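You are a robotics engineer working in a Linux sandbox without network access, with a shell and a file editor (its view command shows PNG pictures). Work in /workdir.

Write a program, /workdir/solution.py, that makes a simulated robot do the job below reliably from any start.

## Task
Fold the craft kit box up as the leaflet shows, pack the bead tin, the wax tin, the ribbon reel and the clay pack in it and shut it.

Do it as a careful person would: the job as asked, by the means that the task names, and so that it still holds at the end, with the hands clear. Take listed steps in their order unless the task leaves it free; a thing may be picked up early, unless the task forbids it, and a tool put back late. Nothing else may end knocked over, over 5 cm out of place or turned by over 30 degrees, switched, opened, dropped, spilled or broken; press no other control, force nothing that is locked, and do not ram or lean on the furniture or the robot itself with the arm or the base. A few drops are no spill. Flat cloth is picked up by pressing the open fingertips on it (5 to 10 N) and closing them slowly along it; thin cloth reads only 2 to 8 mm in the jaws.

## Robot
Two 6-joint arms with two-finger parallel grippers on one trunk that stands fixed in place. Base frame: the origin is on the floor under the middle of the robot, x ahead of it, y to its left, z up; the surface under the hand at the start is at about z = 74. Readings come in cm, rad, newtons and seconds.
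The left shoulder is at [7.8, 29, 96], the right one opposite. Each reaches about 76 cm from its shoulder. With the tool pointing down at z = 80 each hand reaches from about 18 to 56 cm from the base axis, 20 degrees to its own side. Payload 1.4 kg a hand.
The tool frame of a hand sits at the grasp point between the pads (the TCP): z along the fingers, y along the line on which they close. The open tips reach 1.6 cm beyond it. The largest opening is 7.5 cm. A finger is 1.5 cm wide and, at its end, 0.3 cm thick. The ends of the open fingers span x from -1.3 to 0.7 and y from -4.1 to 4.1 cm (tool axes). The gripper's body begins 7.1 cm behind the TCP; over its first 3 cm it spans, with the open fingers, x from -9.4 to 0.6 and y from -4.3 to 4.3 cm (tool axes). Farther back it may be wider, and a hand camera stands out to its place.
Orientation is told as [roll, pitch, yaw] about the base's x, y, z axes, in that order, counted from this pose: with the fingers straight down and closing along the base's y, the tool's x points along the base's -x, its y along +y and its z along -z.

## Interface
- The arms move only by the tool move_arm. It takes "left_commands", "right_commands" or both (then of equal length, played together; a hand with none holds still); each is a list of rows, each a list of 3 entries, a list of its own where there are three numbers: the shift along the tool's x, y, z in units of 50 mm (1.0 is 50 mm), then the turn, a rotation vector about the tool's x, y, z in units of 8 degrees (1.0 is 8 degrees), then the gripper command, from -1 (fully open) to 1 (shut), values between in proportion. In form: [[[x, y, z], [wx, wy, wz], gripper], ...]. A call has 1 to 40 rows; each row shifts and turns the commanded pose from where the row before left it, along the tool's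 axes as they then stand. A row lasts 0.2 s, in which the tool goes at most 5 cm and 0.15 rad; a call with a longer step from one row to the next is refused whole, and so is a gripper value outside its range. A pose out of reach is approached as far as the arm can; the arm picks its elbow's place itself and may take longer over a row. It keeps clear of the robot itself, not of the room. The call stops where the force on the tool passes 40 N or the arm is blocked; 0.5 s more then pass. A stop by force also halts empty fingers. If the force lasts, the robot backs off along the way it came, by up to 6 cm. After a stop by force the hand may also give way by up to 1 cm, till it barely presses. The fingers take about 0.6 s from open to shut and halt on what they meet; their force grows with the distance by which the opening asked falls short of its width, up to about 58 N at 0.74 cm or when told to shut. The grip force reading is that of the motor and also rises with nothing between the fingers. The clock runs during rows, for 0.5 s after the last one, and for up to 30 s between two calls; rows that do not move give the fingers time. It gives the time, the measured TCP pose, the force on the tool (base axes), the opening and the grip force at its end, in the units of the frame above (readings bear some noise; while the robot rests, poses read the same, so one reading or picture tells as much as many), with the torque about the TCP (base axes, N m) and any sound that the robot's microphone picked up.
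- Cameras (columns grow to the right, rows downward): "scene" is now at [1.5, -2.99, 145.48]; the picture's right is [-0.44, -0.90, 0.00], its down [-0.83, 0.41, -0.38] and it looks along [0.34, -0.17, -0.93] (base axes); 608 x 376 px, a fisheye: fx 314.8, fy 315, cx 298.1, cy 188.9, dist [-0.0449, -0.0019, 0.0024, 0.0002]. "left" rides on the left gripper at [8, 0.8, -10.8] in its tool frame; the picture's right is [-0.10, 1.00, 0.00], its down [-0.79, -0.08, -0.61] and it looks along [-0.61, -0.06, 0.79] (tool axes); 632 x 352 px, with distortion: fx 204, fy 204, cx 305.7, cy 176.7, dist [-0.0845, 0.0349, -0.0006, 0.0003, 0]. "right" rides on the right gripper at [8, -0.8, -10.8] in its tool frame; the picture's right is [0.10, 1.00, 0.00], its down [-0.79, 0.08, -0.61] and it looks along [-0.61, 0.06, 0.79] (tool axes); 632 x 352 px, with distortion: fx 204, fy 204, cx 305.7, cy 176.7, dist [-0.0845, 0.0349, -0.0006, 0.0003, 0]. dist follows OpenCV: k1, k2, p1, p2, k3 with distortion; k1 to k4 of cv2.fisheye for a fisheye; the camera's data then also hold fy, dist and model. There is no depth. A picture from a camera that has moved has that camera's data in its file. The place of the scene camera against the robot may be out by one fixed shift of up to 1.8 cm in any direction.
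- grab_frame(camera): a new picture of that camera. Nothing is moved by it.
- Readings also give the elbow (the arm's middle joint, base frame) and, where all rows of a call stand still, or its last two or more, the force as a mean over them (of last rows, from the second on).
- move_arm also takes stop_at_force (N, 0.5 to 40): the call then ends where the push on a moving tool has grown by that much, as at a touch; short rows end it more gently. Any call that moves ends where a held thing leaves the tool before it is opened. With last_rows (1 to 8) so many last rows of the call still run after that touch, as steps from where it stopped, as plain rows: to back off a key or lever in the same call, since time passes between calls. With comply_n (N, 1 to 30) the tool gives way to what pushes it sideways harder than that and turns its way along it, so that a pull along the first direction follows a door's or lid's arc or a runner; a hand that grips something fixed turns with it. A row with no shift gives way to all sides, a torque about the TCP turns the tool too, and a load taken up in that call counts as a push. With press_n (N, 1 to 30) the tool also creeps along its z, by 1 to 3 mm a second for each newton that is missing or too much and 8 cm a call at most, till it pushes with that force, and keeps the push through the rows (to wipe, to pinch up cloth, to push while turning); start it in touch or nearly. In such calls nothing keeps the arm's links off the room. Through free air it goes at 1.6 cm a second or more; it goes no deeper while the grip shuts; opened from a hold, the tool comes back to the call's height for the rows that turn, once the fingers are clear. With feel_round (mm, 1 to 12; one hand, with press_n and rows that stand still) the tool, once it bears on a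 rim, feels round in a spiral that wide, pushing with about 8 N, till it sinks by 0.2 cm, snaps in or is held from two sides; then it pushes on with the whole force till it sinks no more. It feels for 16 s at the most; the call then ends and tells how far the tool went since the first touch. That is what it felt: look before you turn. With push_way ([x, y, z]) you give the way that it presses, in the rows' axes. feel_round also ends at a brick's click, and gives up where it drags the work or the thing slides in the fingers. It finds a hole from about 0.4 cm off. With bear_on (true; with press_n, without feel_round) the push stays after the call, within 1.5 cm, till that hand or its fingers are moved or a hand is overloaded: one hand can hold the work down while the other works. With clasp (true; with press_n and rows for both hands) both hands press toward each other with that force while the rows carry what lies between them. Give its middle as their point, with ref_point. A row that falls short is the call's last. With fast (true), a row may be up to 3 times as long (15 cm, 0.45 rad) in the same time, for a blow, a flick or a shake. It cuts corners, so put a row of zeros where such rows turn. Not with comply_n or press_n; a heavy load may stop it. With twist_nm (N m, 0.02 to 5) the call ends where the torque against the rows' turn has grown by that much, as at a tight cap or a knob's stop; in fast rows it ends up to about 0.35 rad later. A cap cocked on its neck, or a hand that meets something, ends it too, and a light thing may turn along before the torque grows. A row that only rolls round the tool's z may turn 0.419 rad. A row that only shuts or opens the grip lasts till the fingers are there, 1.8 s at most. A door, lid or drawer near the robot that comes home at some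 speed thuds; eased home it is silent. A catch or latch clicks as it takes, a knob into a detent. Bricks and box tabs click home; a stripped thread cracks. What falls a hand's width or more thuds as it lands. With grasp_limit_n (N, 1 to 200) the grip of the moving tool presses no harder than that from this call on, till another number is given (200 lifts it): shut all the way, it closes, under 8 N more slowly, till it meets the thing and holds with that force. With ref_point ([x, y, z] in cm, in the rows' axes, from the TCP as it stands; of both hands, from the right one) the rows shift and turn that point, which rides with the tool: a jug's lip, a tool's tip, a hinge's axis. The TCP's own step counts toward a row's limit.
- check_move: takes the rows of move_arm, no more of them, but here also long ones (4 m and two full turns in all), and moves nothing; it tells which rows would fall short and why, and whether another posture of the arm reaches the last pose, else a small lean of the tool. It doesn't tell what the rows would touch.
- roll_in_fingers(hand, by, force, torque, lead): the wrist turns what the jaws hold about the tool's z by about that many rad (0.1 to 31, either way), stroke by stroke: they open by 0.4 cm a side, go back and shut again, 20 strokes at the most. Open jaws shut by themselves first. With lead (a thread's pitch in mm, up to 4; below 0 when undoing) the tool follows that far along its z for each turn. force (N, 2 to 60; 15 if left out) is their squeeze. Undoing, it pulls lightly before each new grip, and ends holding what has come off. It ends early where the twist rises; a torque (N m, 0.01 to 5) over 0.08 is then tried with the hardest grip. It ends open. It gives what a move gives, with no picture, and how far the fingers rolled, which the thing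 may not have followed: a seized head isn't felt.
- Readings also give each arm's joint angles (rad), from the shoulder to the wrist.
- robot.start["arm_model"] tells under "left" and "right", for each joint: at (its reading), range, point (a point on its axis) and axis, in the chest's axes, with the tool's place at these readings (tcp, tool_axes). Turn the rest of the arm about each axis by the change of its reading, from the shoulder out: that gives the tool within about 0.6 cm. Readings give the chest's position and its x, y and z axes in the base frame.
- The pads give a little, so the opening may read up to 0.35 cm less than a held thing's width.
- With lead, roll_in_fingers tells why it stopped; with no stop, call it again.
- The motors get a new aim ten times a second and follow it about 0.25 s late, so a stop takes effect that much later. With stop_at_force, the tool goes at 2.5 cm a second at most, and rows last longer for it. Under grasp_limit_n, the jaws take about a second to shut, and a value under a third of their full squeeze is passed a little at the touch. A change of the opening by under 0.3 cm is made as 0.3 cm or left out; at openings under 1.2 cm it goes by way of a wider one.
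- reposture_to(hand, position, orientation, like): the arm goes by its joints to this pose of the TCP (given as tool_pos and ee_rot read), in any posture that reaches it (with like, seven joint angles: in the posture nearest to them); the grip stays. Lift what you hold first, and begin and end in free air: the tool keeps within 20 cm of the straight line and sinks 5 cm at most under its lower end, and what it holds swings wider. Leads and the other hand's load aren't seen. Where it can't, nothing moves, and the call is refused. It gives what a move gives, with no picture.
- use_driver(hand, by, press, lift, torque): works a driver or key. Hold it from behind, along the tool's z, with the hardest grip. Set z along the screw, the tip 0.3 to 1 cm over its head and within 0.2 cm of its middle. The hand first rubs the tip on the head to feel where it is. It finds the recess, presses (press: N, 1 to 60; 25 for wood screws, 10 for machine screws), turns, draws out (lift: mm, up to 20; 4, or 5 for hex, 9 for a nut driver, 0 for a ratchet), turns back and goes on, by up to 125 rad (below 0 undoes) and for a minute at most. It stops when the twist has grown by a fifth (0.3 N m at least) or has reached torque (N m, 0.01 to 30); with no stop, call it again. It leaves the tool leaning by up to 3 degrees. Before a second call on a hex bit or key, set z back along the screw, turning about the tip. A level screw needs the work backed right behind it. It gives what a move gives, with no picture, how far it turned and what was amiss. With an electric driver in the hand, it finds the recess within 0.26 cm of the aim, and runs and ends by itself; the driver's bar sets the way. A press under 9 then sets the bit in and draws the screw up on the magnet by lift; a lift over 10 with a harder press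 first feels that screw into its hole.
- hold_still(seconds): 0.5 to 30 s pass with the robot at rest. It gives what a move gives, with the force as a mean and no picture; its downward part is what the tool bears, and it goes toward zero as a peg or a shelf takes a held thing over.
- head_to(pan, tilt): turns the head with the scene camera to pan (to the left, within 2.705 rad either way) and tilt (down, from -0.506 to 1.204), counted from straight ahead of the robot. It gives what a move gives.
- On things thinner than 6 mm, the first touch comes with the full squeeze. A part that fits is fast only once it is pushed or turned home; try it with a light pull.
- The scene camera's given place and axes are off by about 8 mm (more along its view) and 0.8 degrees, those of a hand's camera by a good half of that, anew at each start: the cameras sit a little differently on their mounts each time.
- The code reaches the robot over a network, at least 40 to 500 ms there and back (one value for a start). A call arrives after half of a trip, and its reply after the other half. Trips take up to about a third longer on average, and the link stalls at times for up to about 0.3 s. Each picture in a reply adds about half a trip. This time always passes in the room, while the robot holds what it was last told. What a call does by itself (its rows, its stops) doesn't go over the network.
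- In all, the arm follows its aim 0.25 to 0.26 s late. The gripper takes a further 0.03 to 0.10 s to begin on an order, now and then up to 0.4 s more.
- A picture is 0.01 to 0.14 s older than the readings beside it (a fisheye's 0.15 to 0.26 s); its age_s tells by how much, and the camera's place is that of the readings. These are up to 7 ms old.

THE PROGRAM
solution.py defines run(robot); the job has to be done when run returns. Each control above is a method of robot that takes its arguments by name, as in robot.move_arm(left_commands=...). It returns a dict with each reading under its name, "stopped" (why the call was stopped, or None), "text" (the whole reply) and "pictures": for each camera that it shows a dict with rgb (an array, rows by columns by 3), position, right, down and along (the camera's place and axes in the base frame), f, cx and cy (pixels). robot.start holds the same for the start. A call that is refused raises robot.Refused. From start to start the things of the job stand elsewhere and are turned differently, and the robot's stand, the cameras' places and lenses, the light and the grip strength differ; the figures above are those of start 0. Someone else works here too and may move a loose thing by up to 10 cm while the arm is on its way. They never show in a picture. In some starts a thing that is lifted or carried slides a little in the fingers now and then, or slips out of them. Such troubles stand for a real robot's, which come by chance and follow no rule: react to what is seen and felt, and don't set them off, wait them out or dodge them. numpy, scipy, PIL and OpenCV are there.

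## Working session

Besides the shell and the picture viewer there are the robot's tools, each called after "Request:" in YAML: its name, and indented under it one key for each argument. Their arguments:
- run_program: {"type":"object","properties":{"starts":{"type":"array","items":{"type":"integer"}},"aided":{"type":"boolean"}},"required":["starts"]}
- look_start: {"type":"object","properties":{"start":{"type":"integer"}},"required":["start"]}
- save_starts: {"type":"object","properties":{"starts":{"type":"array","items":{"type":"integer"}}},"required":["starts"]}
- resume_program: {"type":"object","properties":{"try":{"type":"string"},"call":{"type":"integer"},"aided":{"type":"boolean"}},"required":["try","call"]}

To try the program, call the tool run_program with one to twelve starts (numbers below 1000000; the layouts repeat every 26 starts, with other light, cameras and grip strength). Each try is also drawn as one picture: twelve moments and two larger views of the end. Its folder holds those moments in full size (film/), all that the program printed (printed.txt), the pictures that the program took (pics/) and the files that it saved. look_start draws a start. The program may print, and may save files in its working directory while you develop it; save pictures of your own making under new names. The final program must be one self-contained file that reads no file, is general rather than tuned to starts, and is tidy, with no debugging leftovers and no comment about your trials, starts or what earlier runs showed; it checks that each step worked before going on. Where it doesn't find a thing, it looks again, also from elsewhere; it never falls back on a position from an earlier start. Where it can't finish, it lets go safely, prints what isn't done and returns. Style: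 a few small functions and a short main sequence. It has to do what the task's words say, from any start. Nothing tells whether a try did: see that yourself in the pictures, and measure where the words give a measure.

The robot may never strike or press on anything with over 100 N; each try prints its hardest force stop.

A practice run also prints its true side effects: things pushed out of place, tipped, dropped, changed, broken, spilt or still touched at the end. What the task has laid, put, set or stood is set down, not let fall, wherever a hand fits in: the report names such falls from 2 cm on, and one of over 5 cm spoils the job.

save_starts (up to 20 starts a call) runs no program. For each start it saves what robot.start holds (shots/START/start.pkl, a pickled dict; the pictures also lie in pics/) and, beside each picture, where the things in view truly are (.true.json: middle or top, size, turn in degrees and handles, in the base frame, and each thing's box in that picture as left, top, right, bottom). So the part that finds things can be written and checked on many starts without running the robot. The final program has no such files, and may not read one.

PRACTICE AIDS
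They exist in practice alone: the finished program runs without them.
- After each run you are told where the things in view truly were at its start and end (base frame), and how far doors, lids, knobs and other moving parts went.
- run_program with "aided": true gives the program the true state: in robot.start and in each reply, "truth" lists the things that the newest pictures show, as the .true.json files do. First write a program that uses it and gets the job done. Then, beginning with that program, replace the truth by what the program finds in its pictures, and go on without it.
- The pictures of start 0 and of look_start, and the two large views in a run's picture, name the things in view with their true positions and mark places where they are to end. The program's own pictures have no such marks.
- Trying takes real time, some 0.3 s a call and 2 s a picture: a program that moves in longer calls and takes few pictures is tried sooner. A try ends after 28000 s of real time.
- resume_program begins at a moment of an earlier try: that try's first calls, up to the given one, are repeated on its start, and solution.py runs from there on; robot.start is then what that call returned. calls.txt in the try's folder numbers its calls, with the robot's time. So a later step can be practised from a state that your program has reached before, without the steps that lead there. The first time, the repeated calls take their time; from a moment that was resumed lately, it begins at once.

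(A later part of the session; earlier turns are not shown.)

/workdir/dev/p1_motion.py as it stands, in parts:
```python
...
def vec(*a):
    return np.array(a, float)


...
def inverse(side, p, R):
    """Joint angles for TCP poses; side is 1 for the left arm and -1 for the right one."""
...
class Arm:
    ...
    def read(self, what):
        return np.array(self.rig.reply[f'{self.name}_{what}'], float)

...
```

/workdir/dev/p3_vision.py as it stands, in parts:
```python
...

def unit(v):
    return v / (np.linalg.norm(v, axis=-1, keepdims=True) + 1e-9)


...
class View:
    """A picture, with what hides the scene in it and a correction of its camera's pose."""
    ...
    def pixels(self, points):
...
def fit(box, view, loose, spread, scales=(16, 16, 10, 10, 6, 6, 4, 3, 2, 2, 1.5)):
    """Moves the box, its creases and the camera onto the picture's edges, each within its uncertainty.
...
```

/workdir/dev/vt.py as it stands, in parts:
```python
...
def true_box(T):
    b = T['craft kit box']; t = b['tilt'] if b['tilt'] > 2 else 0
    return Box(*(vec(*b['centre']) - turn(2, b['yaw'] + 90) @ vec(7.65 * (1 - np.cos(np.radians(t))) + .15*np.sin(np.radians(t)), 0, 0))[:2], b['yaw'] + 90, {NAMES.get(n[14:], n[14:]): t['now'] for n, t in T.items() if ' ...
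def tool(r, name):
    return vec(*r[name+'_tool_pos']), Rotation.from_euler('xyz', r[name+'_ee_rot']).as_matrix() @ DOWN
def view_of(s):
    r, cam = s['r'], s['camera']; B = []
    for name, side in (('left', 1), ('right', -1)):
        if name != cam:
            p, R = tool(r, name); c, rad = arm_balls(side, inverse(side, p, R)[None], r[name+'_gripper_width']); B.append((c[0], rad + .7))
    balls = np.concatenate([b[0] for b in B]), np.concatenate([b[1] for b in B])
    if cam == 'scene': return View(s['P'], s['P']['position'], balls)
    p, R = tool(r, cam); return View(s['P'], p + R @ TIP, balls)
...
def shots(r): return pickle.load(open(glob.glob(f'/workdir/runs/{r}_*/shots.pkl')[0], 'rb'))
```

View /workdir/tmp/a.png

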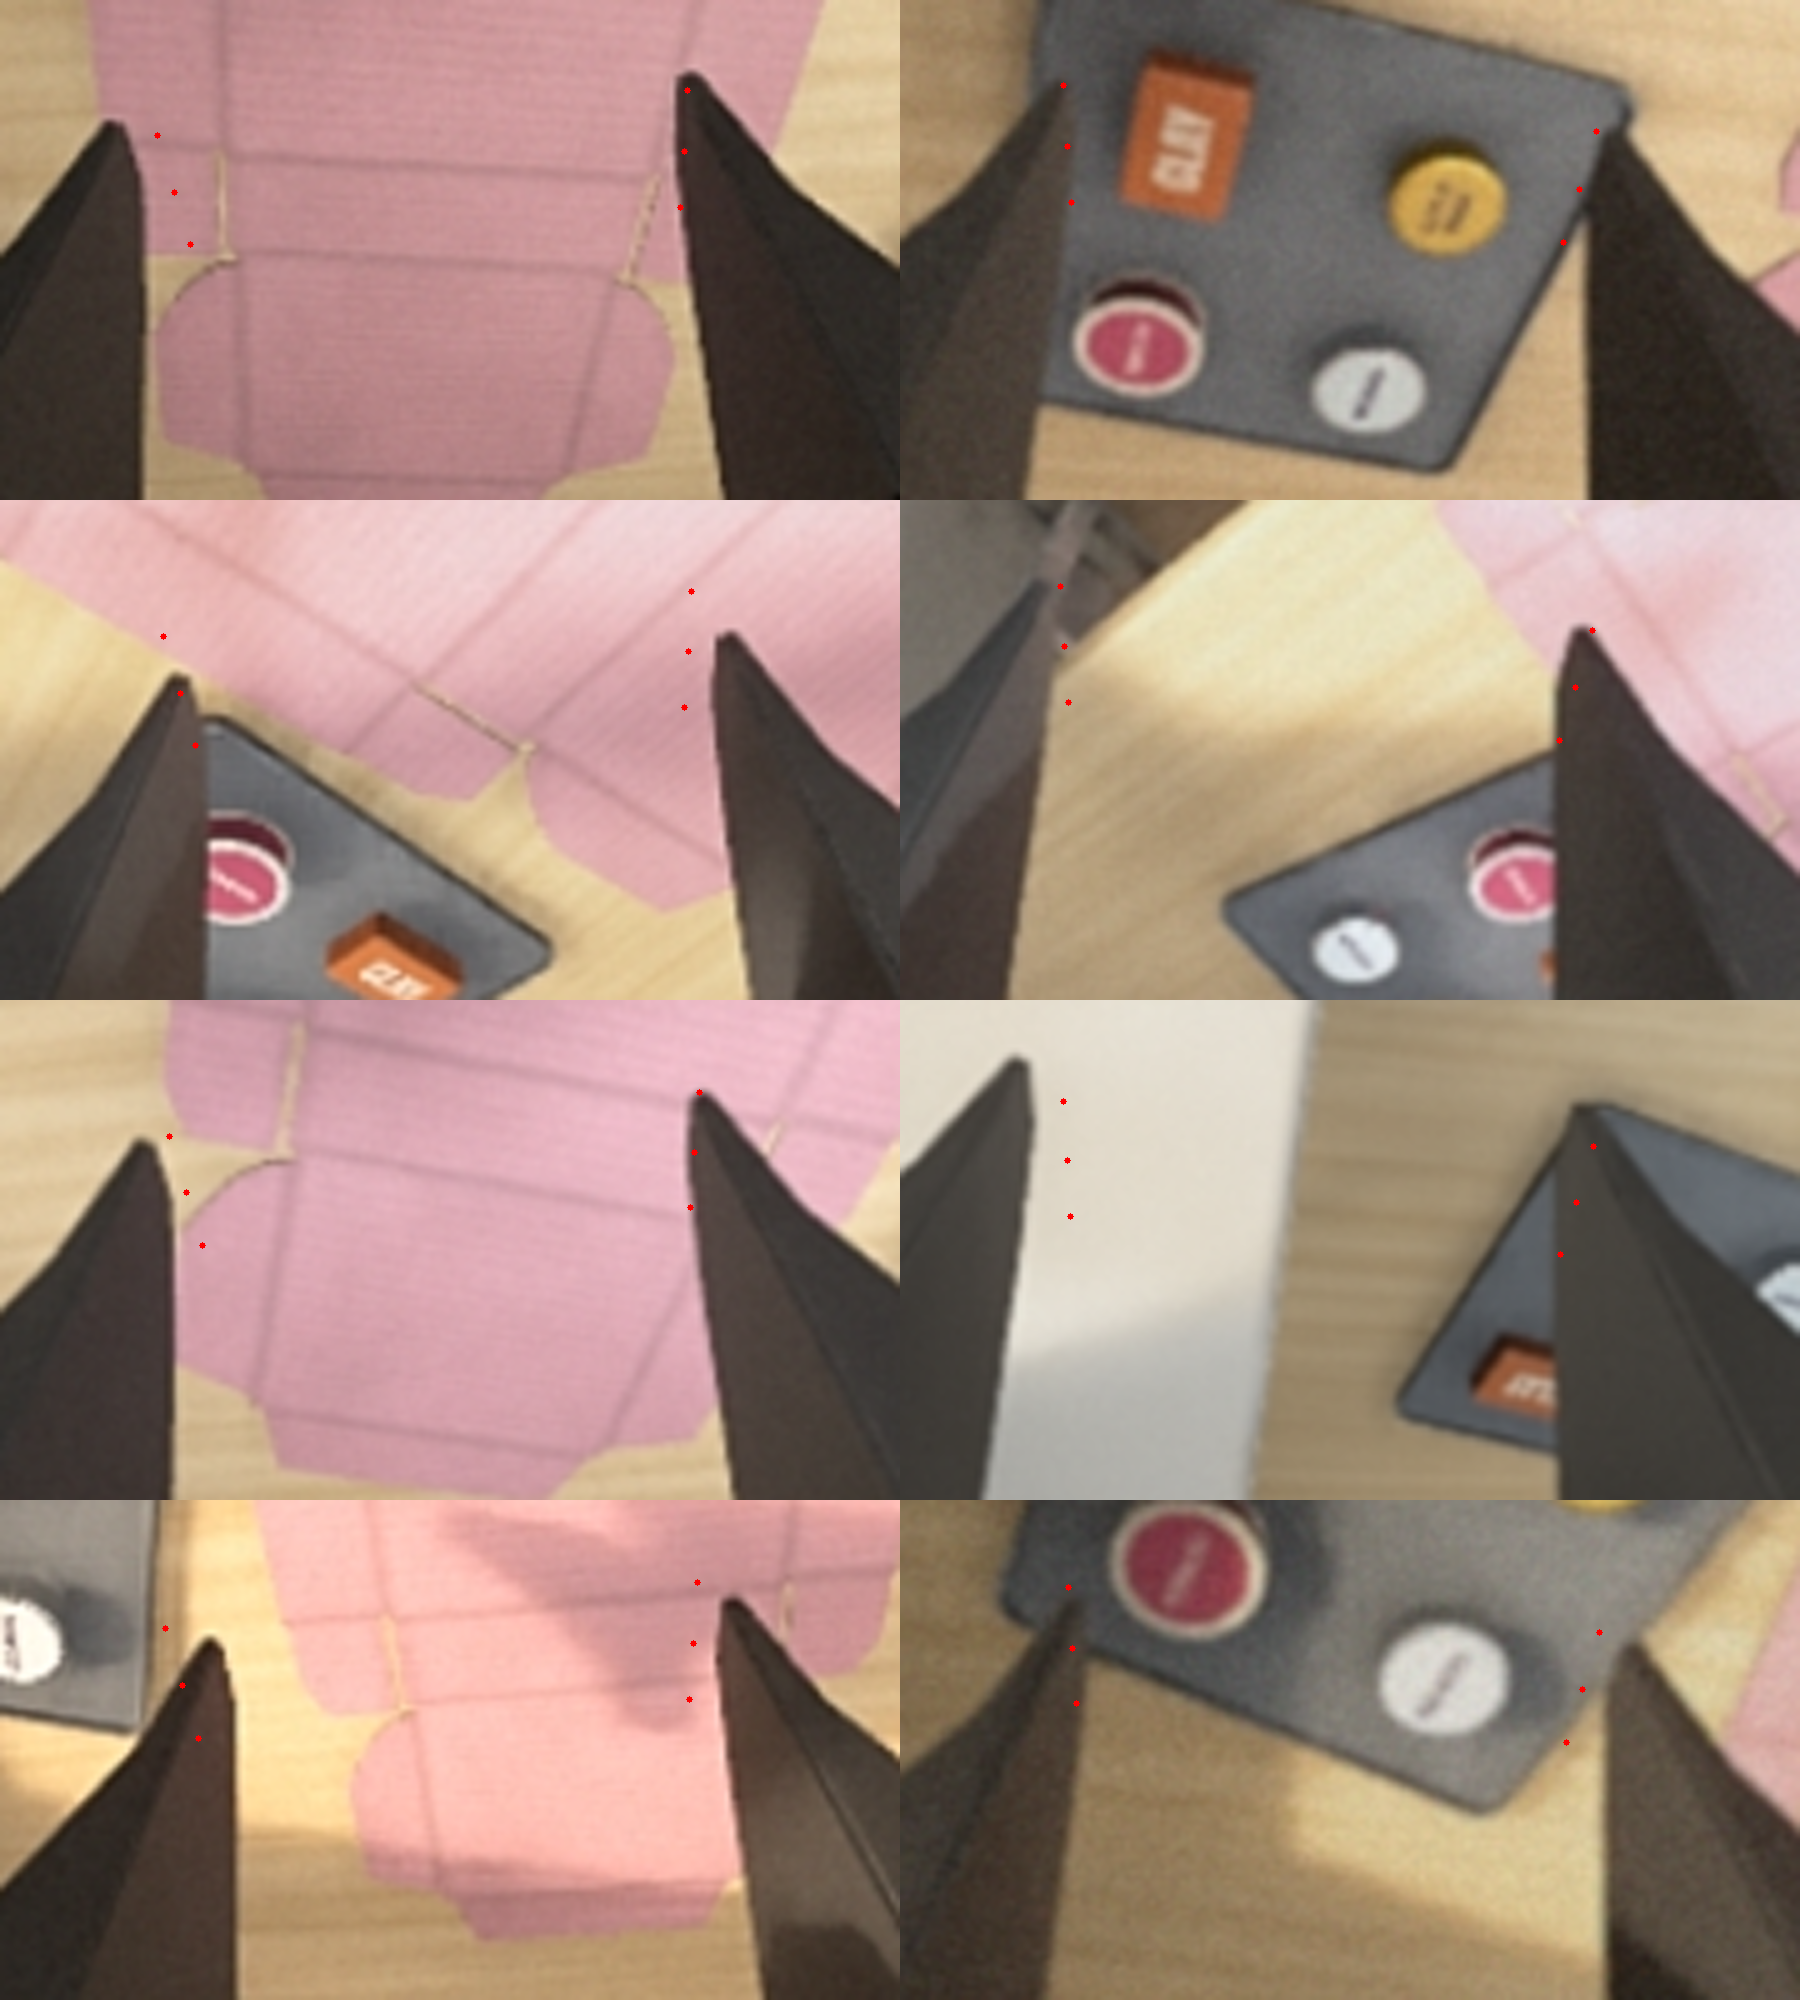

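Request:
run_program:
  starts: [0,2,4,5,7,8]
  aided: true

```text
start 0: the program ran to its end; ended at 114 s after 62 calls; force stops 0; side effects: none; picture: runs/047_start0/film.png
truly, at the start (base frame, cm): craft kit box middle [37.7, 16.8, 74.1], turned -98.0 degrees; bead tin middle [58.1, -12.1, 75.3], turned 171.0 degrees; craft kit box inside top [37.9, 16.8, 74.3], turned -98.0 degrees; wax tin middle [48.6, -10.6, 75.3], turned 171.0 degrees; ribbon reel middle [56.5, -21.6, 75.3], turned 171.0 degrees; clay pack middle [47.0, -20.1, 75.3], turned 171.0 degrees; craft kit box front wall middle [27.7, 18.3, 74.1], turned to -0.0 degrees (shut 90.0, open 0.0); craft kit box wall top middle [25.0, 18.6, 74.1], turned to -0.0 degrees (shut 90.0, open 0.0); craft kit box right front ear middle [26.0, 7.3, 74.1], turned to -0.0 degrees (shut 90.0, open 0.0); craft kit box inner wall middle [22.3, 19.0, 74.1], turned to -0.0 degrees (shut 90.0, open 0.0); craft kit box right side middle [36.2, 5.9, 74.1], turned to 0.0 degrees (shut 90.0, open 0.0); supplies tray middle [52.6, -16.1, 74.5], turned 171.0 degrees; craft kit box left front ear middle [29.1, 29.2, 74.1], turned to -0.0 degrees (shut 90.0, open 0.0); craft kit box left side middle [39.3, 27.8, 74.1], turned to 0.0 degrees (shut 90.0, open 0.0); craft kit box back wall middle [47.7, 15.4, 74.1], turned to -0.0 degrees (shut 90.0, open 0.0); craft kit box right back ear middle [46.1, 4.5, 74.1], turned to 0.0 degrees (shut 90.0, open 0.0)
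truly, at the end (base frame, cm): craft kit box middle [37.7, 16.8, 74.1], turned -98.0 degrees; bead tin middle [58.1, -12.1, 75.3], turned 171.0 degrees; craft kit box inside top [37.9, 16.8, 74.3], turned -98.0 degrees; wax tin middle [48.6, -10.6, 75.3], turned 171.0 degrees; ribbon reel middle [56.5, -21.6, 75.3], turned 171.0 degrees; clay pack middle [47.0, -20.1, 75.3], turned 171.0 degrees; craft kit box left front ear middle [29.1, 29.2, 74.1], turned to -0.0 degrees (shut 90.0, open 0.0); craft kit box left side middle [39.3, 27.8, 74.1], turned to 0.0 degrees (shut 90.0, open 0.0); craft kit box front wall middle [27.7, 18.3, 74.1], turned to -0.0 degrees (shut 90.0, open 0.0); craft kit box wall top middle [25.0, 18.6, 74.1], turned to -0.0 degrees (shut 90.0, open 0.0); craft kit box inner wall middle [22.3, 19.0, 74.1], turned to -0.0 degrees (shut 90.0, open 0.0); craft kit box left back ear middle [49.2, 26.4, 74.1], turned to 0.0 degrees (shut 90.0, open 0.0); craft kit box right front ear middle [26.0, 7.3, 74.1], turned to -0.0 degrees (shut 90.0, open 0.0); craft kit box back wall middle [47.7, 15.4, 74.1], turned to -0.0 degrees (shut 90.0, open 0.0); craft kit box right side middle [36.2, 5.9, 74.1], turned to 0.0 degrees (shut 90.0, open 0.0); supplies tray middle [52.6, -16.1, 74.5], turned 171.0 degrees
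truly, parts that move: craft kit box front wall turns from 90 (shut) to 0 (open) degrees: -0 at the start, -0 to -0 on the way, -0 at the end; craft kit box wall top turns from 90 (shut) to 0 (open) degrees: -0 at the start, -0 to -0 on the way, -0 at the end; craft kit box right front ear turns from 90 (shut) to 0 (open) degrees: -0 at the start, -0 to -0 on the way, -0 at the end; craft kit box inner wall turns from 90 (shut) to 0 (open) degrees: -0 at the start, -0 to -0 on the way, -0 at the end; craft kit box right side turns from 90 (shut) to 0 (open) degrees: 0 at the start, 0 to 0 on the way, 0 at the end; craft kit box left front ear turns from 90 (shut) to 0 (open) degrees: -0 at the start, -0 to -0 on the way, -0 at the end; craft kit box left side turns from 90 (shut) to 0 (open) degrees: 0 at the start, 0 to 0 on the way, 0 at the end; craft kit box back wall turns from 90 (shut) to 0 (open) degrees: -0 at the start, -0 to -0 on the way, -0 at the end

start 2: the program ran to its end; ended at 125 s after 62 calls; force stops 0; side effects: none; picture: runs/047_start2/film.png
truly, at the start (base frame, cm): craft kit box middle [34.9, 14.2, 74.1], turned -109.0 degrees; bead tin middle [44.4, -21.1, 75.3], turned -105.0 degrees; craft kit box inside top [35.1, 14.1, 74.3], turned -109.0 degrees; wax tin middle [41.9, -30.4, 75.3], turned -105.0 degrees; ribbon reel middle [53.7, -23.6, 75.3], turned -105.0 degrees; clay pack middle [51.2, -32.9, 75.3], turned -105.0 degrees; craft kit box right side middle [31.3, 3.7, 74.1], turned to 0.0 degrees (shut 90.0, open 0.0); craft kit box right front ear middle [21.6, 7.1, 74.1], turned to -0.0 degrees (shut 90.0, open 0.0); craft kit box front wall middle [25.4, 17.5, 74.1], turned to -0.0 degrees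 (shut 90.0, open 0.0); craft kit box right back ear middle [40.7, 0.4, 74.1], turned to 0.0 degrees (shut 90.0, open 0.0); craft kit box back wall middle [44.4, 10.8, 74.1], turned to -0.0 degrees (shut 90.0, open 0.0); craft kit box wall top middle [22.8, 18.4, 74.1], turned to -0.0 degrees (shut 90.0, open 0.0); craft kit box inner wall middle [20.3, 19.3, 74.1], turned to 0.0 degrees (shut 90.0, open 0.0); craft kit box left side middle [38.6, 24.6, 74.1], turned to 0.0 degrees (shut 90.0, open 0.0); craft kit box left front ear middle [28.9, 28.0, 74.1], turned to -0.0 degrees (shut 90.0, open 0.0); craft kit box left back ear middle [48.0, 21.3, 74.1], turned to 0.0 degrees (shut 90.0, open 0.0)
truly, at the end (base frame, cm): craft kit box middle [34.9, 14.2, 74.1], turned -109.0 degrees; bead tin middle [44.4, -21.1, 75.3], turned -105.0 degrees; craft kit box inside top [35.1, 14.1, 74.3], turned -109.0 degrees; wax tin middle [41.9, -30.4, 75.3], turned -105.0 degrees; ribbon reel middle [53.7, -23.6, 75.3], turned -105.0 degrees; clay pack middle [51.2, -32.9, 75.3], turned -105.0 degrees; craft kit box left front ear middle [28.9, 28.0, 74.1], turned to -0.0 degrees (shut 90.0, open 0.0); craft kit box left side middle [38.6, 24.6, 74.1], turned to 0.0 degrees (shut 90.0, open 0.0); craft kit box front wall middle [25.4, 17.5, 74.1], turned to -0.0 degrees (shut 90.0, open 0.0); craft kit box wall top middle [22.8, 18.4, 74.1], turned to -0.0 degrees (shut 90.0, open 0.0); craft kit box inner wall middle [20.3, 19.3, 74.1], turned to 0.0 degrees (shut 90.0, open 0.0); supplies tray middle [47.8, -27.0, 74.5], turned -105.0 degrees; craft kit box left back ear middle [48.0, 21.3, 74.1], turned to 0.0 degrees (shut 90.0, open 0.0); box folding leaflet middle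 [51.3, 51.6, 87.3], turned -87.0 degrees; craft kit box right front ear middle [21.6, 7.1, 74.1], turned to -0.0 degrees (shut 90.0, open 0.0); craft kit box back wall middle [44.4, 10.8, 74.1], turned to -0.0 degrees (shut 90.0, open 0.0)
truly, parts that move: craft kit box right side turns from 90 (shut) to 0 (open) degrees: 0 at the start, 0 to 0 on the way, 0 at the end; craft kit box right front ear turns from 90 (shut) to 0 (open) degrees: -0 at the start, -0 to -0 on the way, -0 at the end; craft kit box front wall turns from 90 (shut) to 0 (open) degrees: -0 at the start, -0 to -0 on the way, -0 at the end; craft kit box right back ear turns from 90 (shut) to 0 (open) degrees: 0 at the start, 0 to 0 on the way, 0 at the end; craft kit box back wall turns from 90 (shut) to 0 (open) degrees: -0 at the start, -0 to -0 on the way, -0 at the end; craft kit box wall top turns from 90 (shut) to 0 (open) degrees: -0 at the start, -0 to -0 on the way, -0 at the end; craft kit box inner wall turns from 90 (shut) to 0 (open) degrees: 0 at the start, 0 to 0 on the way, 0 at the end; craft kit box left side turns from 90 (shut) to 0 (open) degrees: 0 at the start, 0 to 0 on the way, 0 at the end

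start 4: the program ran to its end; ended at 114 s after 62 calls; force stops 0; side effects: none; picture: runs/047_start4/film.png
truly, at the start (base frame, cm): craft kit box middle [38.1, 19.3, 74.1], turned -90.0 degrees; bead tin middle [43.5, -5.7, 75.3], turned 161.0 degrees; craft kit box inside top [38.3, 19.3, 74.3], turned -90.0 degrees; wax tin middle [34.5, -2.5, 75.3], turned 161.0 degrees; ribbon reel middle [40.4, -14.7, 75.3], turned 161.0 degrees; clay pack middle [31.3, -11.6, 75.3], turned 161.0 degrees; supplies tray middle [37.4, -8.6, 74.5], turned 161.0 degrees; craft kit box front wall middle [28.1, 19.4, 74.1], turned to -0.0 degrees (shut 90.0, open 0.0); craft kit box wall top middle [25.3, 19.4, 74.1], turned to -0.0 degrees (shut 90.0, open 0.0); craft kit box right front ear middle [27.8, 8.3, 74.1], turned to -0.0 degrees (shut 90.0, open 0.0); craft kit box inner wall middle [22.6, 19.4, 74.1], turned to 0.0 degrees (shut 90.0, open 0.0); craft kit box right side middle [38.1, 8.2, 74.1], turned to 0.0 degrees (shut 90.0, open 0.0); craft kit box left front ear middle [28.0, 30.4, 74.1], turned to -0.0 degrees (shut 90.0, open 0.0); craft kit box left side middle [38.2, 30.3, 74.1], turned to 0.0 degrees (shut 90.0, open 0.0); craft kit box right back ear middle [48.1, 8.1, 74.1], turned to 0.0 degrees (shut 90.0, open 0.0); craft kit box back wall middle [48.2, 19.2, 74.1], turned to -0.0 degrees (shut 90.0, open 0.0)
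truly, at the end (base frame, cm): craft kit box middle [38.1, 19.3, 74.1], turned -90.0 degrees; bead tin middle [43.5, -5.7, 75.3], turned 161.0 degrees; craft kit box inside top [38.3, 19.3, 74.3], turned -90.0 degrees; wax tin middle [34.5, -2.5, 75.3], turned 161.0 degrees; ribbon reel middle [40.4, -14.7, 75.3], turned 161.0 degrees; clay pack middle [31.3, -11.6, 75.3], turned 161.0 degrees; craft kit box right side middle [38.1, 8.2, 74.1], turned to 0.0 degrees (shut 90.0, open 0.0); craft kit box right back ear middle [48.1, 8.1, 74.1], turned to 0.0 degrees (shut 90.0, open 0.0); craft kit box left front ear middle [28.0, 30.4, 74.1], turned to -0.0 degrees (shut 90.0, open 0.0); craft kit box back wall middle [48.2, 19.2, 74.1], turned to -0.0 degrees (shut 90.0, open 0.0); craft kit box left side middle [38.2, 30.3, 74.1], turned to 0.0 degrees (shut 90.0, open 0.0); craft kit box right front ear middle [27.8, 8.3, 74.1], turned to -0.0 degrees (shut 90.0, open 0.0); supplies tray middle [37.4, -8.6, 74.5], turned 161.0 degrees; craft kit box right lid wing middle [58.0, 9.1, 74.1], turned to 0.0 degrees (shut 90.0, open 0.0); craft kit box front wall middle [28.1, 19.4, 74.1], turned to -0.0 degrees (shut 90.0, open 0.0); craft kit box wall top middle [25.3, 19.4, 74.1], turned to -0.0 degrees (shut 90.0, open 0.0)
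truly, parts that move: craft kit box front wall turns from 90 (shut) to 0 (open) degrees: -0 at the start, -0 to -0 on the way, -0 at the end; craft kit box wall top turns from 90 (shut) to 0 (open) degrees: -0 at the start, -0 to -0 on the way, -0 at the end; craft kit box right front ear turns from 90 (shut) to 0 (open) degrees: -0 at the start, -0 to -0 on the way, -0 at the end; craft kit box inner wall turns from 90 (shut) to 0 (open) degrees: 0 at the start, 0 to 0 on the way, 0 at the end; craft kit box right side turns from 90 (shut) to 0 (open) degrees: 0 at the start, 0 to 0 on the way, 0 at the end; craft kit box left front ear turns from 90 (shut) to 0 (open) degrees: -0 at the start, -0 to -0 on the way, -0 at the end; craft kit box left side turns from 90 (shut) to 0 (open) degrees: 0 at the start, 0 to 0 on the way, 0 at the end; craft kit box right back ear turns from 90 (shut) to 0 (open) degrees: 0 at the start, 0 to 0 on the way, 0 at the end

start 5: the program ran to its end; ended at 107 s after 62 calls; force stops 0; side effects: none; picture: runs/047_start5/film.png
truly, at the start (base frame, cm): craft kit box middle [39.9, 15.9, 74.1], turned -81.0 degrees; bead tin middle [50.1, -24.4, 75.3], turned 68.0 degrees; craft kit box inside top [40.1, 15.9, 74.3], turned -81.0 degrees; wax tin middle [53.8, -15.6, 75.3], turned 68.0 degrees; ribbon reel middle [41.2, -20.8, 75.3], turned 68.0 degrees; clay pack middle [44.9, -11.9, 75.3], turned 68.0 degrees; supplies tray middle [47.5, -18.2, 74.5], turned 68.0 degrees; craft kit box front wall middle [30.0, 14.3, 74.1], turned to -0.0 degrees (shut 90.0, open 0.0); craft kit box wall top middle [27.3, 13.9, 74.1], turned to -0.0 degrees (shut 90.0, open 0.0); craft kit box inner wall middle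 [24.6, 13.4, 74.1], turned to 0.0 degrees (shut 90.0, open 0.0); craft kit box right front ear middle [31.6, 3.4, 74.1], turned to -0.0 degrees (shut 90.0, open 0.0); craft kit box left front ear middle [28.1, 25.2, 74.1], turned to -0.0 degrees (shut 90.0, open 0.0); craft kit box right side middle [41.7, 5.0, 74.1], turned to 0.0 degrees (shut 90.0, open 0.0); craft kit box left side middle [38.2, 26.8, 74.1], turned to 0.0 degrees (shut 90.0, open 0.0); craft kit box back wall middle [49.9, 17.5, 74.1], turned to -0.0 degrees (shut 90.0, open 0.0); craft kit box right back ear middle [51.6, 6.6, 74.1], turned to 0.0 degrees (shut 90.0, open 0.0)
truly, at the end (base frame, cm): craft kit box middle [39.9, 15.9, 74.1], turned -81.0 degrees; bead tin middle [50.1, -24.4, 75.3], turned 68.0 degrees; craft kit box inside top [40.1, 15.9, 74.3], turned -81.0 degrees; wax tin middle [53.8, -15.6, 75.3], turned 68.0 degrees; ribbon reel middle [41.2, -20.8, 75.3], turned 68.0 degrees; clay pack middle [44.9, -11.9, 75.3], turned 68.0 degrees; craft kit box left front ear middle [28.1, 25.2, 74.1], turned to -0.0 degrees (shut 90.0, open 0.0); craft kit box left side middle [38.2, 26.8, 74.1], turned to 0.0 degrees (shut 90.0, open 0.0); craft kit box front wall middle [30.0, 14.3, 74.1], turned to -0.0 degrees (shut 90.0, open 0.0); craft kit box wall top middle [27.3, 13.9, 74.1], turned to -0.0 degrees (shut 90.0, open 0.0); craft kit box inner wall middle [24.6, 13.4, 74.1], turned to 0.0 degrees (shut 90.0, open 0.0); craft kit box left back ear middle [48.1, 28.4, 74.1], turned to 0.0 degrees (shut 90.0, open 0.0); supplies tray middle [47.5, -18.2, 74.5], turned 68.0 degrees; craft kit box back wall middle [49.9, 17.5, 74.1], turned to -0.0 degrees (shut 90.0, open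 0.0); craft kit box right front ear middle [31.6, 3.4, 74.1], turned to -0.0 degrees (shut 90.0, open 0.0); craft kit box right side middle [41.7, 5.0, 74.1], turned to 0.0 degrees (shut 90.0, open 0.0)
truly, parts that move: craft kit box front wall turns from 90 (shut) to 0 (open) degrees: -0 at the start, -0 to -0 on the way, -0 at the end; craft kit box wall top turns from 90 (shut) to 0 (open) degrees: -0 at the start, -0 to -0 on the way, -0 at the end; craft kit box inner wall turns from 90 (shut) to 0 (open) degrees: 0 at the start, 0 to 0 on the way, 0 at the end; craft kit box right front ear turns from 90 (shut) to 0 (open) degrees: -0 at the start, -0 to -0 on the way, -0 at the end; craft kit box left front ear turns from 90 (shut) to 0 (open) degrees: -0 at the start, -0 to -0 on the way, -0 at the end; craft kit box right side turns from 90 (shut) to 0 (open) degrees: 0 at the start, 0 to 0 on the way, 0 at the end; craft kit box left side turns from 90 (shut) to 0 (open) degrees: 0 at the start, 0 to 0 on the way, 0 at the end; craft kit box back wall turns from 90 (shut) to 0 (open) degrees: -0 at the start, -0 to -0 on the way, -0 at the end

start 7: the program ran to its end; ended at 120 s after 62 calls; force stops 0; side effects: none; picture: runs/047_start7/film.png
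truly, at the start (base frame, cm): craft kit box middle [35.3, 19.2, 74.1], turned -98.0 degrees; bead tin middle [50.0, -12.3, 75.3], turned -149.0 degrees; craft kit box inside top [35.4, 19.1, 74.3], turned -98.0 degrees; wax tin middle [41.7, -17.2, 75.3], turned -149.0 degrees; ribbon reel middle [54.9, -20.5, 75.3], turned -149.0 degrees; clay pack middle [46.6, -25.4, 75.3], turned -149.0 degrees; craft kit box right side middle [33.7, 8.2, 74.1], turned to 0.0 degrees (shut 90.0, open 0.0); craft kit box right front ear middle [23.6, 9.6, 74.1], turned to -0.0 degrees (shut 90.0, open 0.0); craft kit box right back ear middle [43.7, 6.8, 74.1], turned to 0.0 degrees (shut 90.0, open 0.0); supplies tray middle [48.3, -18.9, 74.5], turned -149.0 degrees; craft kit box front wall middle [25.3, 20.6, 74.1], turned to -0.0 degrees (shut 90.0, open 0.0); craft kit box back wall middle [45.3, 17.7, 74.1], turned to -0.0 degrees (shut 90.0, open 0.0); craft kit box wall top middle [22.6, 20.9, 74.1], turned to -0.0 degrees (shut 90.0, open 0.0); craft kit box inner wall middle [19.9, 21.3, 74.1], turned to 0.0 degrees (shut 90.0, open 0.0); craft kit box right lid wing middle [53.6, 6.4, 74.1], turned to 0.0 degrees (shut 90.0, open 0.0); craft kit box left side middle [36.8, 30.1, 74.1], turned to 0.0 degrees (shut 90.0, open 0.0)
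truly, at the end (base frame, cm): craft kit box middle [35.3, 19.2, 74.1], turned -98.0 degrees; bead tin middle [50.0, -12.3, 75.3], turned -149.0 degrees; craft kit box inside top [35.4, 19.1, 74.3], turned -98.0 degrees; ribbon reel middle [54.9, -20.5, 75.3], turned -149.0 degrees; craft kit box right side middle [33.7, 8.2, 74.1], turned to 0.0 degrees (shut 90.0, open 0.0); craft kit box right back ear middle [43.7, 6.8, 74.1], turned to 0.0 degrees (shut 90.0, open 0.0); craft kit box back wall middle [45.3, 17.7, 74.1], turned to -0.0 degrees (shut 90.0, open 0.0); craft kit box left front ear middle [26.7, 31.5, 74.1], turned to -0.0 degrees (shut 90.0, open 0.0); craft kit box left side middle [36.8, 30.1, 74.1], turned to 0.0 degrees (shut 90.0, open 0.0); craft kit box right front ear middle [23.6, 9.6, 74.1], turned to -0.0 degrees (shut 90.0, open 0.0); craft kit box front wall middle [25.3, 20.6, 74.1], turned to -0.0 degrees (shut 90.0, open 0.0); craft kit box wall top middle [22.6, 20.9, 74.1], turned to -0.0 degrees (shut 90.0, open 0.0); craft kit box inner wall middle [19.9, 21.3, 74.1], turned to 0.0 degrees (shut 90.0, open 0.0); craft kit box right lid wing middle [53.6, 6.4, 74.1], turned to 0.0 degrees (shut 90.0, open 0.0); craft kit box lid middle [54.7, 16.4, 74.1], turned to 0.0 degrees (shut 90.0, open 0.0); craft kit box left back ear middle [46.7, 28.7, 74.1], turned to 0.0 degrees (shut 90.0, open 0.0)
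truly, parts that move: craft kit box right side turns from 90 (shut) to 0 (open) degrees: 0 at the start, 0 to 0 on the way, 0 at the end; craft kit box right front ear turns from 90 (shut) to 0 (open) degrees: -0 at the start, -0 to -0 on the way, -0 at the end; craft kit box right back ear turns from 90 (shut) to 0 (open) degrees: 0 at the start, 0 to 0 on the way, 0 at the end; craft kit box front wall turns from 90 (shut) to 0 (open) degrees: -0 at the start, -0 to -0 on the way, -0 at the end; craft kit box back wall turns from 90 (shut) to 0 (open) degrees: -0 at the start, -0 to -0 on the way, -0 at the end; craft kit box wall top turns from 90 (shut) to 0 (open) degrees: -0 at the start, -0 to -0 on the way, -0 at the end; craft kit box inner wall turns from 90 (shut) to 0 (open) degrees: 0 at the start, 0 to 0 on the way, 0 at the end; craft kit box right lid wing turns from 90 (shut) to 0 (open) degrees: 0 at the start, 0 to 0 on the way, 0 at the end

start 8: the program ran to its end; ended at 111 s after 65 calls; force stops 3, the hardest at 46 N; side effects: none; picture: runs/047_start8/film.png
truly, at the start (base frame, cm): craft kit box middle [45.1, 17.8, 74.1], turned -127.0 degrees; bead tin middle [60.9, -18.7, 75.3], turned 142.0 degrees; craft kit box inside top [45.2, 17.7, 74.3], turned -127.0 degrees; wax tin middle [53.3, -12.9, 75.3], turned 142.0 degrees; ribbon reel middle [55.1, -26.3, 75.3], turned 142.0 degrees; clay pack middle [47.5, -20.5, 75.3], turned 142.0 degrees; craft kit box right front ear middle [30.3, 15.0, 74.1], turned to -0.0 degrees (shut 90.0, open 0.0); craft kit box right side middle [38.5, 8.9, 74.1], turned to 0.0 degrees (shut 90.0, open 0.0); supplies tray middle [54.2, -19.6, 74.5], turned 142.0 degrees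; craft kit box right back ear middle [46.6, 3.0, 74.1], turned to 0.0 degrees (shut 90.0, open 0.0); craft kit box front wall middle [37.0, 23.8, 74.1], turned to -0.0 degrees (shut 90.0, open 0.0); craft kit box wall top middle [34.8, 25.4, 74.1], turned to -0.0 degrees (shut 90.0, open 0.0); craft kit box inner wall middle [32.6, 27.0, 74.1], turned to 0.0 degrees (shut 90.0, open 0.0); craft kit box back wall middle [53.2, 11.8, 74.1], turned to -0.0 degrees (shut 90.0, open 0.0); craft kit box right lid wing middle [55.1, -2.1, 74.1], turned to 0.0 degrees (shut 90.0, open 0.0); craft kit box left front ear middle [43.5, 32.8, 74.1], turned to -0.0 degrees (shut 90.0, open 0.0)
truly, at the end (base frame, cm): craft kit box middle [45.2, 11.6, 74.2], turned -110.0 degrees; bead tin middle [61.0, -18.8, 75.3], turned 142.0 degrees; craft kit box inside top [45.3, 11.6, 74.3], turned -110.0 degrees; wax tin middle [53.4, -12.9, 75.3], turned 142.0 degrees; ribbon reel middle [55.1, -26.4, 75.3], turned 142.0 degrees; clay pack middle [47.5, -20.5, 75.3], turned 142.0 degrees; craft kit box left front ear middle [39.4, 25.5, 74.2], turned to 0.0 degrees (shut 90.0, open 0.0); craft kit box inner wall middle [30.6, 17.0, 74.2], turned to 0.0 degrees (shut 90.0, open 0.0); craft kit box wall top middle [33.1, 16.1, 74.2], turned to 0.0 degrees (shut 90.0, open 0.0); craft kit box front wall middle [35.7, 15.1, 74.2], turned to -0.0 degrees (shut 90.0, open 0.0); craft kit box left side middle [49.0, 22.0, 74.2], turned to 0.0 degrees (shut 90.0, open 0.0); craft kit box right front ear middle [31.7, 4.8, 74.2], turned to 0.0 degrees (shut 90.0, open 0.0); supplies tray middle [54.2, -19.6, 74.5], turned 142.0 degrees; craft kit box right side middle [41.3, 1.2, 74.2],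 turned to -0.0 degrees (shut 90.0, open 0.0); craft kit box left back ear middle [58.4, 18.5, 74.2], turned to 0.0 degrees (shut 90.0, open 0.0); craft kit box back wall middle [54.6, 8.1, 74.2], turned to -0.0 degrees (shut 90.0, open 0.0)
truly, parts that move: craft kit box right front ear turns from 90 (shut) to 0 (open) degrees: -0 at the start, -0 to -0 on the way, 0 at the end; craft kit box right side turns from 90 (shut) to 0 (open) degrees: 0 at the start, 0 to 0 on the way, -0 at the end; craft kit box right back ear turns from 90 (shut) to 0 (open) degrees: 0 at the start, 0 to 0 on the way, 0 at the end; craft kit box front wall turns from 90 (shut) to 0 (open) degrees: -0 at the start, -0 to -0 on the way, -0 at the end; craft kit box wall top turns from 90 (shut) to 0 (open) degrees: -0 at the start, -0 to -0 on the way, 0 at the end; craft kit box inner wall turns from 90 (shut) to 0 (open) degrees: 0 at the start, 0 to 0 on the way, 0 at the end; craft kit box back wall turns from 90 (shut) to 0 (open) degrees: -0 at the start, -0 to -0 on the way, -0 at the end; craft kit box right lid wing turns from 90 (shut) to 0 (open) degrees: 0 at the start, 0 to 0 on the way, 0 at the end
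```

```bash
cd /workdir; cat runs/047_start8/log.txt; grep -n -i "stop" runs/047_start8/calls.txt | cut -c1-250| head -5
cat > tmp/t2.py <<'E'
exec(open('dev/vt.py').read())
out={}
for st in (0,2,4,5,7):
    S=pickle.load(open(f'runs/047_start{st}/shots.pkl','rb'))
    for s in S:
        v=view_of(s); b=true_box(s['T']); sc=s['camera']=='scene'
        b2,sup,left=fit(b,v,{},[1.3]*3+[1]*3 if sc else [.9]*3+[4]*3, (24,24,16,16,10,10,6,6,4,3,2,2,1.5))
        q=None if sc else np.degrees(inverse(1 if s['camera']=='left' else -1,*tool(s['r'],s['camera'])))
        out.setdefault((st,s['camera']),[]).append((v.error.copy(),sup,q))
        if st in (2,) or sc: print(st,s['camera'][0],v.error,round(sup),q.round() if q is not None else '')
pickle.dump(out,open('tmp/err.pkl','wb'))
E
python3 tmp/t2.py
```

```text
   STOP stopped in row 4 (right hand): the force on the tool passed its limit at 46 N (the readings are from after the
   STOP stopped in row 3 (right hand): the force on the tool passed its limit at 40 N (the readings are from after the
   STOP stopped in row 3 (right hand): the force on the tool passed its limit at 40 N (the readings are from after the
0 s [ 1.6  0.7 -0.   0.7 -0.4  0.2] 75 
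0 s [ 1.3  1.  -0.   0.8 -0.1  0.2] 110 
0 s [ 1.3  1.  -0.   0.8 -0.1  0.2] 110 
2 s [-0.5  0.  -0.2  0.   0.5  0.6] 57 
2 l [ 0.5  0.2 -0.2  1.  -0.1 -0.1] 72 [35. 23. 84. 74. 89. 35.]
2 r [ 0.6  0.9  0.4  2.8 -0.8  2.5] 92 [-44.   5.  92.  85.  90. -44.]
2 s [-0.2  0.1 -0.3  0.1  0.7  0.6] 94 
2 l [ 0.2  0.3  0.1  0.7 -0.   0.2] 52 [  8.  17. 131.   1.  79. -18.]
2 l [ 0.2  0.3 -0.   0.4 -0.2  0.6] 54 [  9.  18. 119.  32.  70. -28.]
2 l [ 0.4  0.4 -0.2  0.8  0.2  0.3] 96 [ 32.   7. 123.  45.  88.  87.]
2 l [ 0.2  0.2 -0.3  1.4  0.1 -0.2] 46 [ 8. 59. 50. 68. 73. 83.]
2 l [ 0.4  0.7 -0.3  0.9  0.4  0.4] 72 [ 36.  15. 122.  19.  94.  80.]
2 l [ 0.3  0.3  0.   0.3  0.1 -0.1] 80 [ 27.   7. 129.  46.  97.  67.]
2 l [ 0.4  0.7 -0.1  0.9  0.   0.5] 64 [30. 26. 96. 42. 90. 47.]
2 l [ 0.2  0.1 -0.1  0.4  0.4 -0.1] 77 [ -6.  -5. 144.  22.  67.  40.]
2 l [ 0.6  0.4 -0.1  0.9 -0.4  0. ] 72 [ 61.   2. 131.  23. 114.   7.]
2 l [ 0.6  0.5 -0.3  0.3 -0.6  0.4] 62 [ 63.  14. 122.  25. 112. -29.]
2 l [ 0.3 -0.  -0.1  0.8 -0.1  0. ] 76 [ 10.  -9. 143.  17.  67. -15.]
2 l [ 0.3  0.1  0.3  1.2 -0.1  0.1] 58 [ 23.  54.  55.  68. 103. -48.]
2 r [ 0.2  0.  -0.6 -1.2 -0.5  2.3] 50 [61. 54. 59. 44. 81. 11.]
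2 r [ 0.5  0.   0.2 -0.6  1.6  3.1] 76 [37. 53. 62. 56. 81.  5.]
2 r [ 0.8 -0.7 -0.1 -1.4  2.2  3.3] 53 [ 47.  64.  44.  57. 104.  73.]
2 r [ 1.1 -0.7 -0.4 -1.6  0.3  3. ] 49 [49. 65. 42. 47. 88. 66.]
2 r [-0.1  0.4 -0.6 -3.8  3.3  3.4] 57 [ 47.  64.  50.  41. 112. -37.]
2 r [ 0.8 -0.1  0.1 -0.   0.8  3.1] 58 [45. 70. 40. 60. 65. 31.]
2 r [ 0.7 -0.3 -0.3 -3.   2.2  2.9] 52 [ 50.  51.  73.  28. 116.  45.]
2 r [ 0.2 -0.3 -0.3 -0.4  0.9  2.9] 58 [ 58.  43.  75.  54.  76. -24.]
2 r [ 0.6 -0.6  0.1 -1.1  0.9  3.7] 72 [ 46.  22. 109.  29.  81.  84.]
2 r [ 0.3 -0.6 -0.2 -3.1  0.6  4. ] 38 [ 59.  30. 106.  14.  97.  94.]
2 r [ 0.3 -0.1  0.3 -1.   0.5  3.5] 56 [ 28.  38. 100.  10.  74.  26.]
2 r [-0.5 -0.6 -0.5 -1.7  0.1  3. ] 68 [ 48.  53.  71.  28.  75. -83.]
2 s [-0.2  0.1 -0.3  0.1  0.7  0.6] 94 
4 s [ 0.5 -0.3 -0.2  0.1  0.3  0.7] 43 
4 s [ 0.6 -0.5  0.   0.2  0.3  0.7] 97 
4 s [ 0.5 -0.3  0.2  0.   0.3  0.7] 67 
5 s [ 0.   0.5 -0.3  0.3  0.6  0.6] 77 
5 s [ 0.4  0.4 -0.4  0.   0.6  0.4] 115 
5 s [ 0.4  0.4 -0.4  0.   0.6  0.4] 116 
7 s [-0.5 -0.5 -0.7 -0.5  1.   0.1] 40 
7 s [-0.3 -0.6 -0.7 -0.6  0.9  0.3] 91 
7 s [-0.6 -0.5 -0.6 -0.7  0.7  0.3] 47 
```

```bash
cd /workdir; cat >> dev/p3_vision.py <<'E'


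def finger_ends(view, p, R):
    """The pixels of the ends of the open fingers, where both stand out against a bright ground."""
    found = []
    for s in (-1, 1):
        x, y = np.round(view.pixels(p + R @ (FINGER_END * (1, s, 1)))).astype(int)
        patch = cv2.resize(view.rgb[y - 22:y + 30, x - 24:x + 24].max(-1), None, fx=4, fy=4, interpolation=cv2.INTER_CUBIC)
        dark, bright = np.percentile(patch[-30:], 10), np.percentile(patch[:40], 5)
        rows, columns = np.nonzero(patch < (dark + bright) / 2)
        if bright < 1.8 * dark or rows.min() < 16:
            return None
        found.append(vec(x - 24, y - 22) + (vec(columns[rows < rows.min() + 8].mean(), rows.min()) - 1.5) / 4)
    return np.array(found)
E
sed -i 's/^def unit(v):/FINGER_END = np.array([0.7, 3.9, 1.6])\n\n\ndef unit(v):/' dev/p3_vision.py
cat > tmp/t3.py <<'E'
exec(open('dev/vt.py').read())
np.set_printoptions(precision=2)
from scipy.optimize import least_squares
D=[]
for st in range(26):
    s=pickle.load(open(f'shots/{st}/start.pkl','rb'))
    for cam in ('left','right'):
        p,R=tool(s,cam); v=View(s['pictures'][cam],p); f=finger_ends(v,p,R)
        if f is None: continue
        r=least_squares(lambda e:(v.pixels(p+(np.array([[e[0],-e[1]+e[2],1.6],[e[0],e[1]+e[2],1.6]]))@R.T)-f).ravel(),[.7,3.9,0])
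        D.append([cam=='left',*r.x,np.abs(r.fun).max()])
D=np.array(D); 
for c in (0,1): d=D[D[:,0]==c]; print(len(d),d.mean(0),np.median(d,0),d.std(0))
for st in (0,2,4):
  for cam in ('left','right'):
    F=[]
    for s in pickle.load(open(f'runs/047_start{st}/shots.pkl','rb')):
        if s['camera']==cam:
            f=finger_ends(view_of(s),*tool(s['r'],cam))
            if f is not None: F.append(f.ravel())
    print(st,cam,len(F),np.median(F,0),np.std(F,0))
E
python3 tmp/t3.py
```

```text
7 [ 0.    0.76  3.8  -0.18  0.69] [ 0.    0.77  3.88 -0.16  0.32] [0.   0.32 0.34 0.34 0.89]
23 [ 1.    0.76  4.06 -0.17  0.96] [ 1.    0.78  3.99 -0.17  0.26] [0.   0.29 0.26 0.36 1.93]
0 left 12 [241.89 153.88 357.78 144.12] [0.04 0.   7.39 5.31]
0 right 12 [250.77 146.12 362.76 155.62] [0.07 0.16 0.15 0.18]
2 left 13 [248.05 157.62 360.3  148.12] [4.32 3.29 7.4  5.03]
2 right 10 [242.7  141.12 356.12 150.38] [0.12 0.07 0.91 0.22]
4 left 10 [261.55 157.38 366.23 149.12] [8.94 4.37 3.35 5.29]
4 right 11 [254.02 149.12 366.3  158.62] [0.08 0.22 0.11 0.22]
```

```bash
cd /workdir; python3 - <<'E'
s=open('dev/p3_vision.py').read()
s=s[:s.index('def finger_ends')]+'''def finger_ends(view, p, R):
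    """The pixels of the ends of the open fingers, where both stand out against a bright ground."""
    found = []
    for s in (-1, 1):
        x, y = np.round(view.pixels(p + R @ (FINGER_END * (1, s, 1)))).astype(int)
        patch = cv2.resize(view.rgb[y - 22:y + 30, x - 24:x + 24, 0], None, fx=4, fy=4, interpolation=cv2.INTER_CUBIC)
        dark, bright = np.percentile(patch[-30:], 10), np.percentile(patch[:100], 30)
        _, labels, stats, _ = cv2.connectedComponentsWithStats((patch < 0.55 * dark + 0.45 * bright).astype(np.uint8))
        if bright < 2 * dark or len(stats) < 2:
            return None
        rows, columns = np.nonzero(labels == 1 + stats[1:, 4].argmax())
        top = rows < rows.min() + 8
        if rows.min() < 16 or np.ptp(columns[top]) > 32:
            return None
        found.append(vec(x - 24, y - 22) + (vec(columns[top].mean(), rows.min()) - 1.5) / 4)
    return np.array(found)
'''
open('dev/p3_vision.py','w').write(s)
E
python3 tmp/t3.py
```

```text
8 [ 0.    0.55  3.82 -0.03  0.54] [0.   0.62 3.9  0.1  0.34] [0.   0.29 0.32 0.35 0.77]
24 [ 1.    0.7   3.96 -0.08  0.37] [ 1.    0.69  3.97 -0.08  0.2 ] [0.   0.3  0.19 0.34 0.6 ]
0 left 12 [241.89 153.88 357.79 144.12] [0.04 0.   0.05 0.07]
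0 right 12 [250.81 146.12 362.75 155.62] [0.06 0.07 0.14 0.15]
2 left 13 [248.05 157.88 360.31 148.12] [4.34 3.32 0.03 0.11]
2 right 10 [242.68 141.12 356.12 150.5 ] [0.1  0.07 0.2  0.12]
4 left 11 [261.51 157.62 366.25 149.38] [0.09 0.26 0.06 0.19]
4 right 11 [253.99 149.38 366.33 158.62] [0.09 0.13 0.12 0.16]
```

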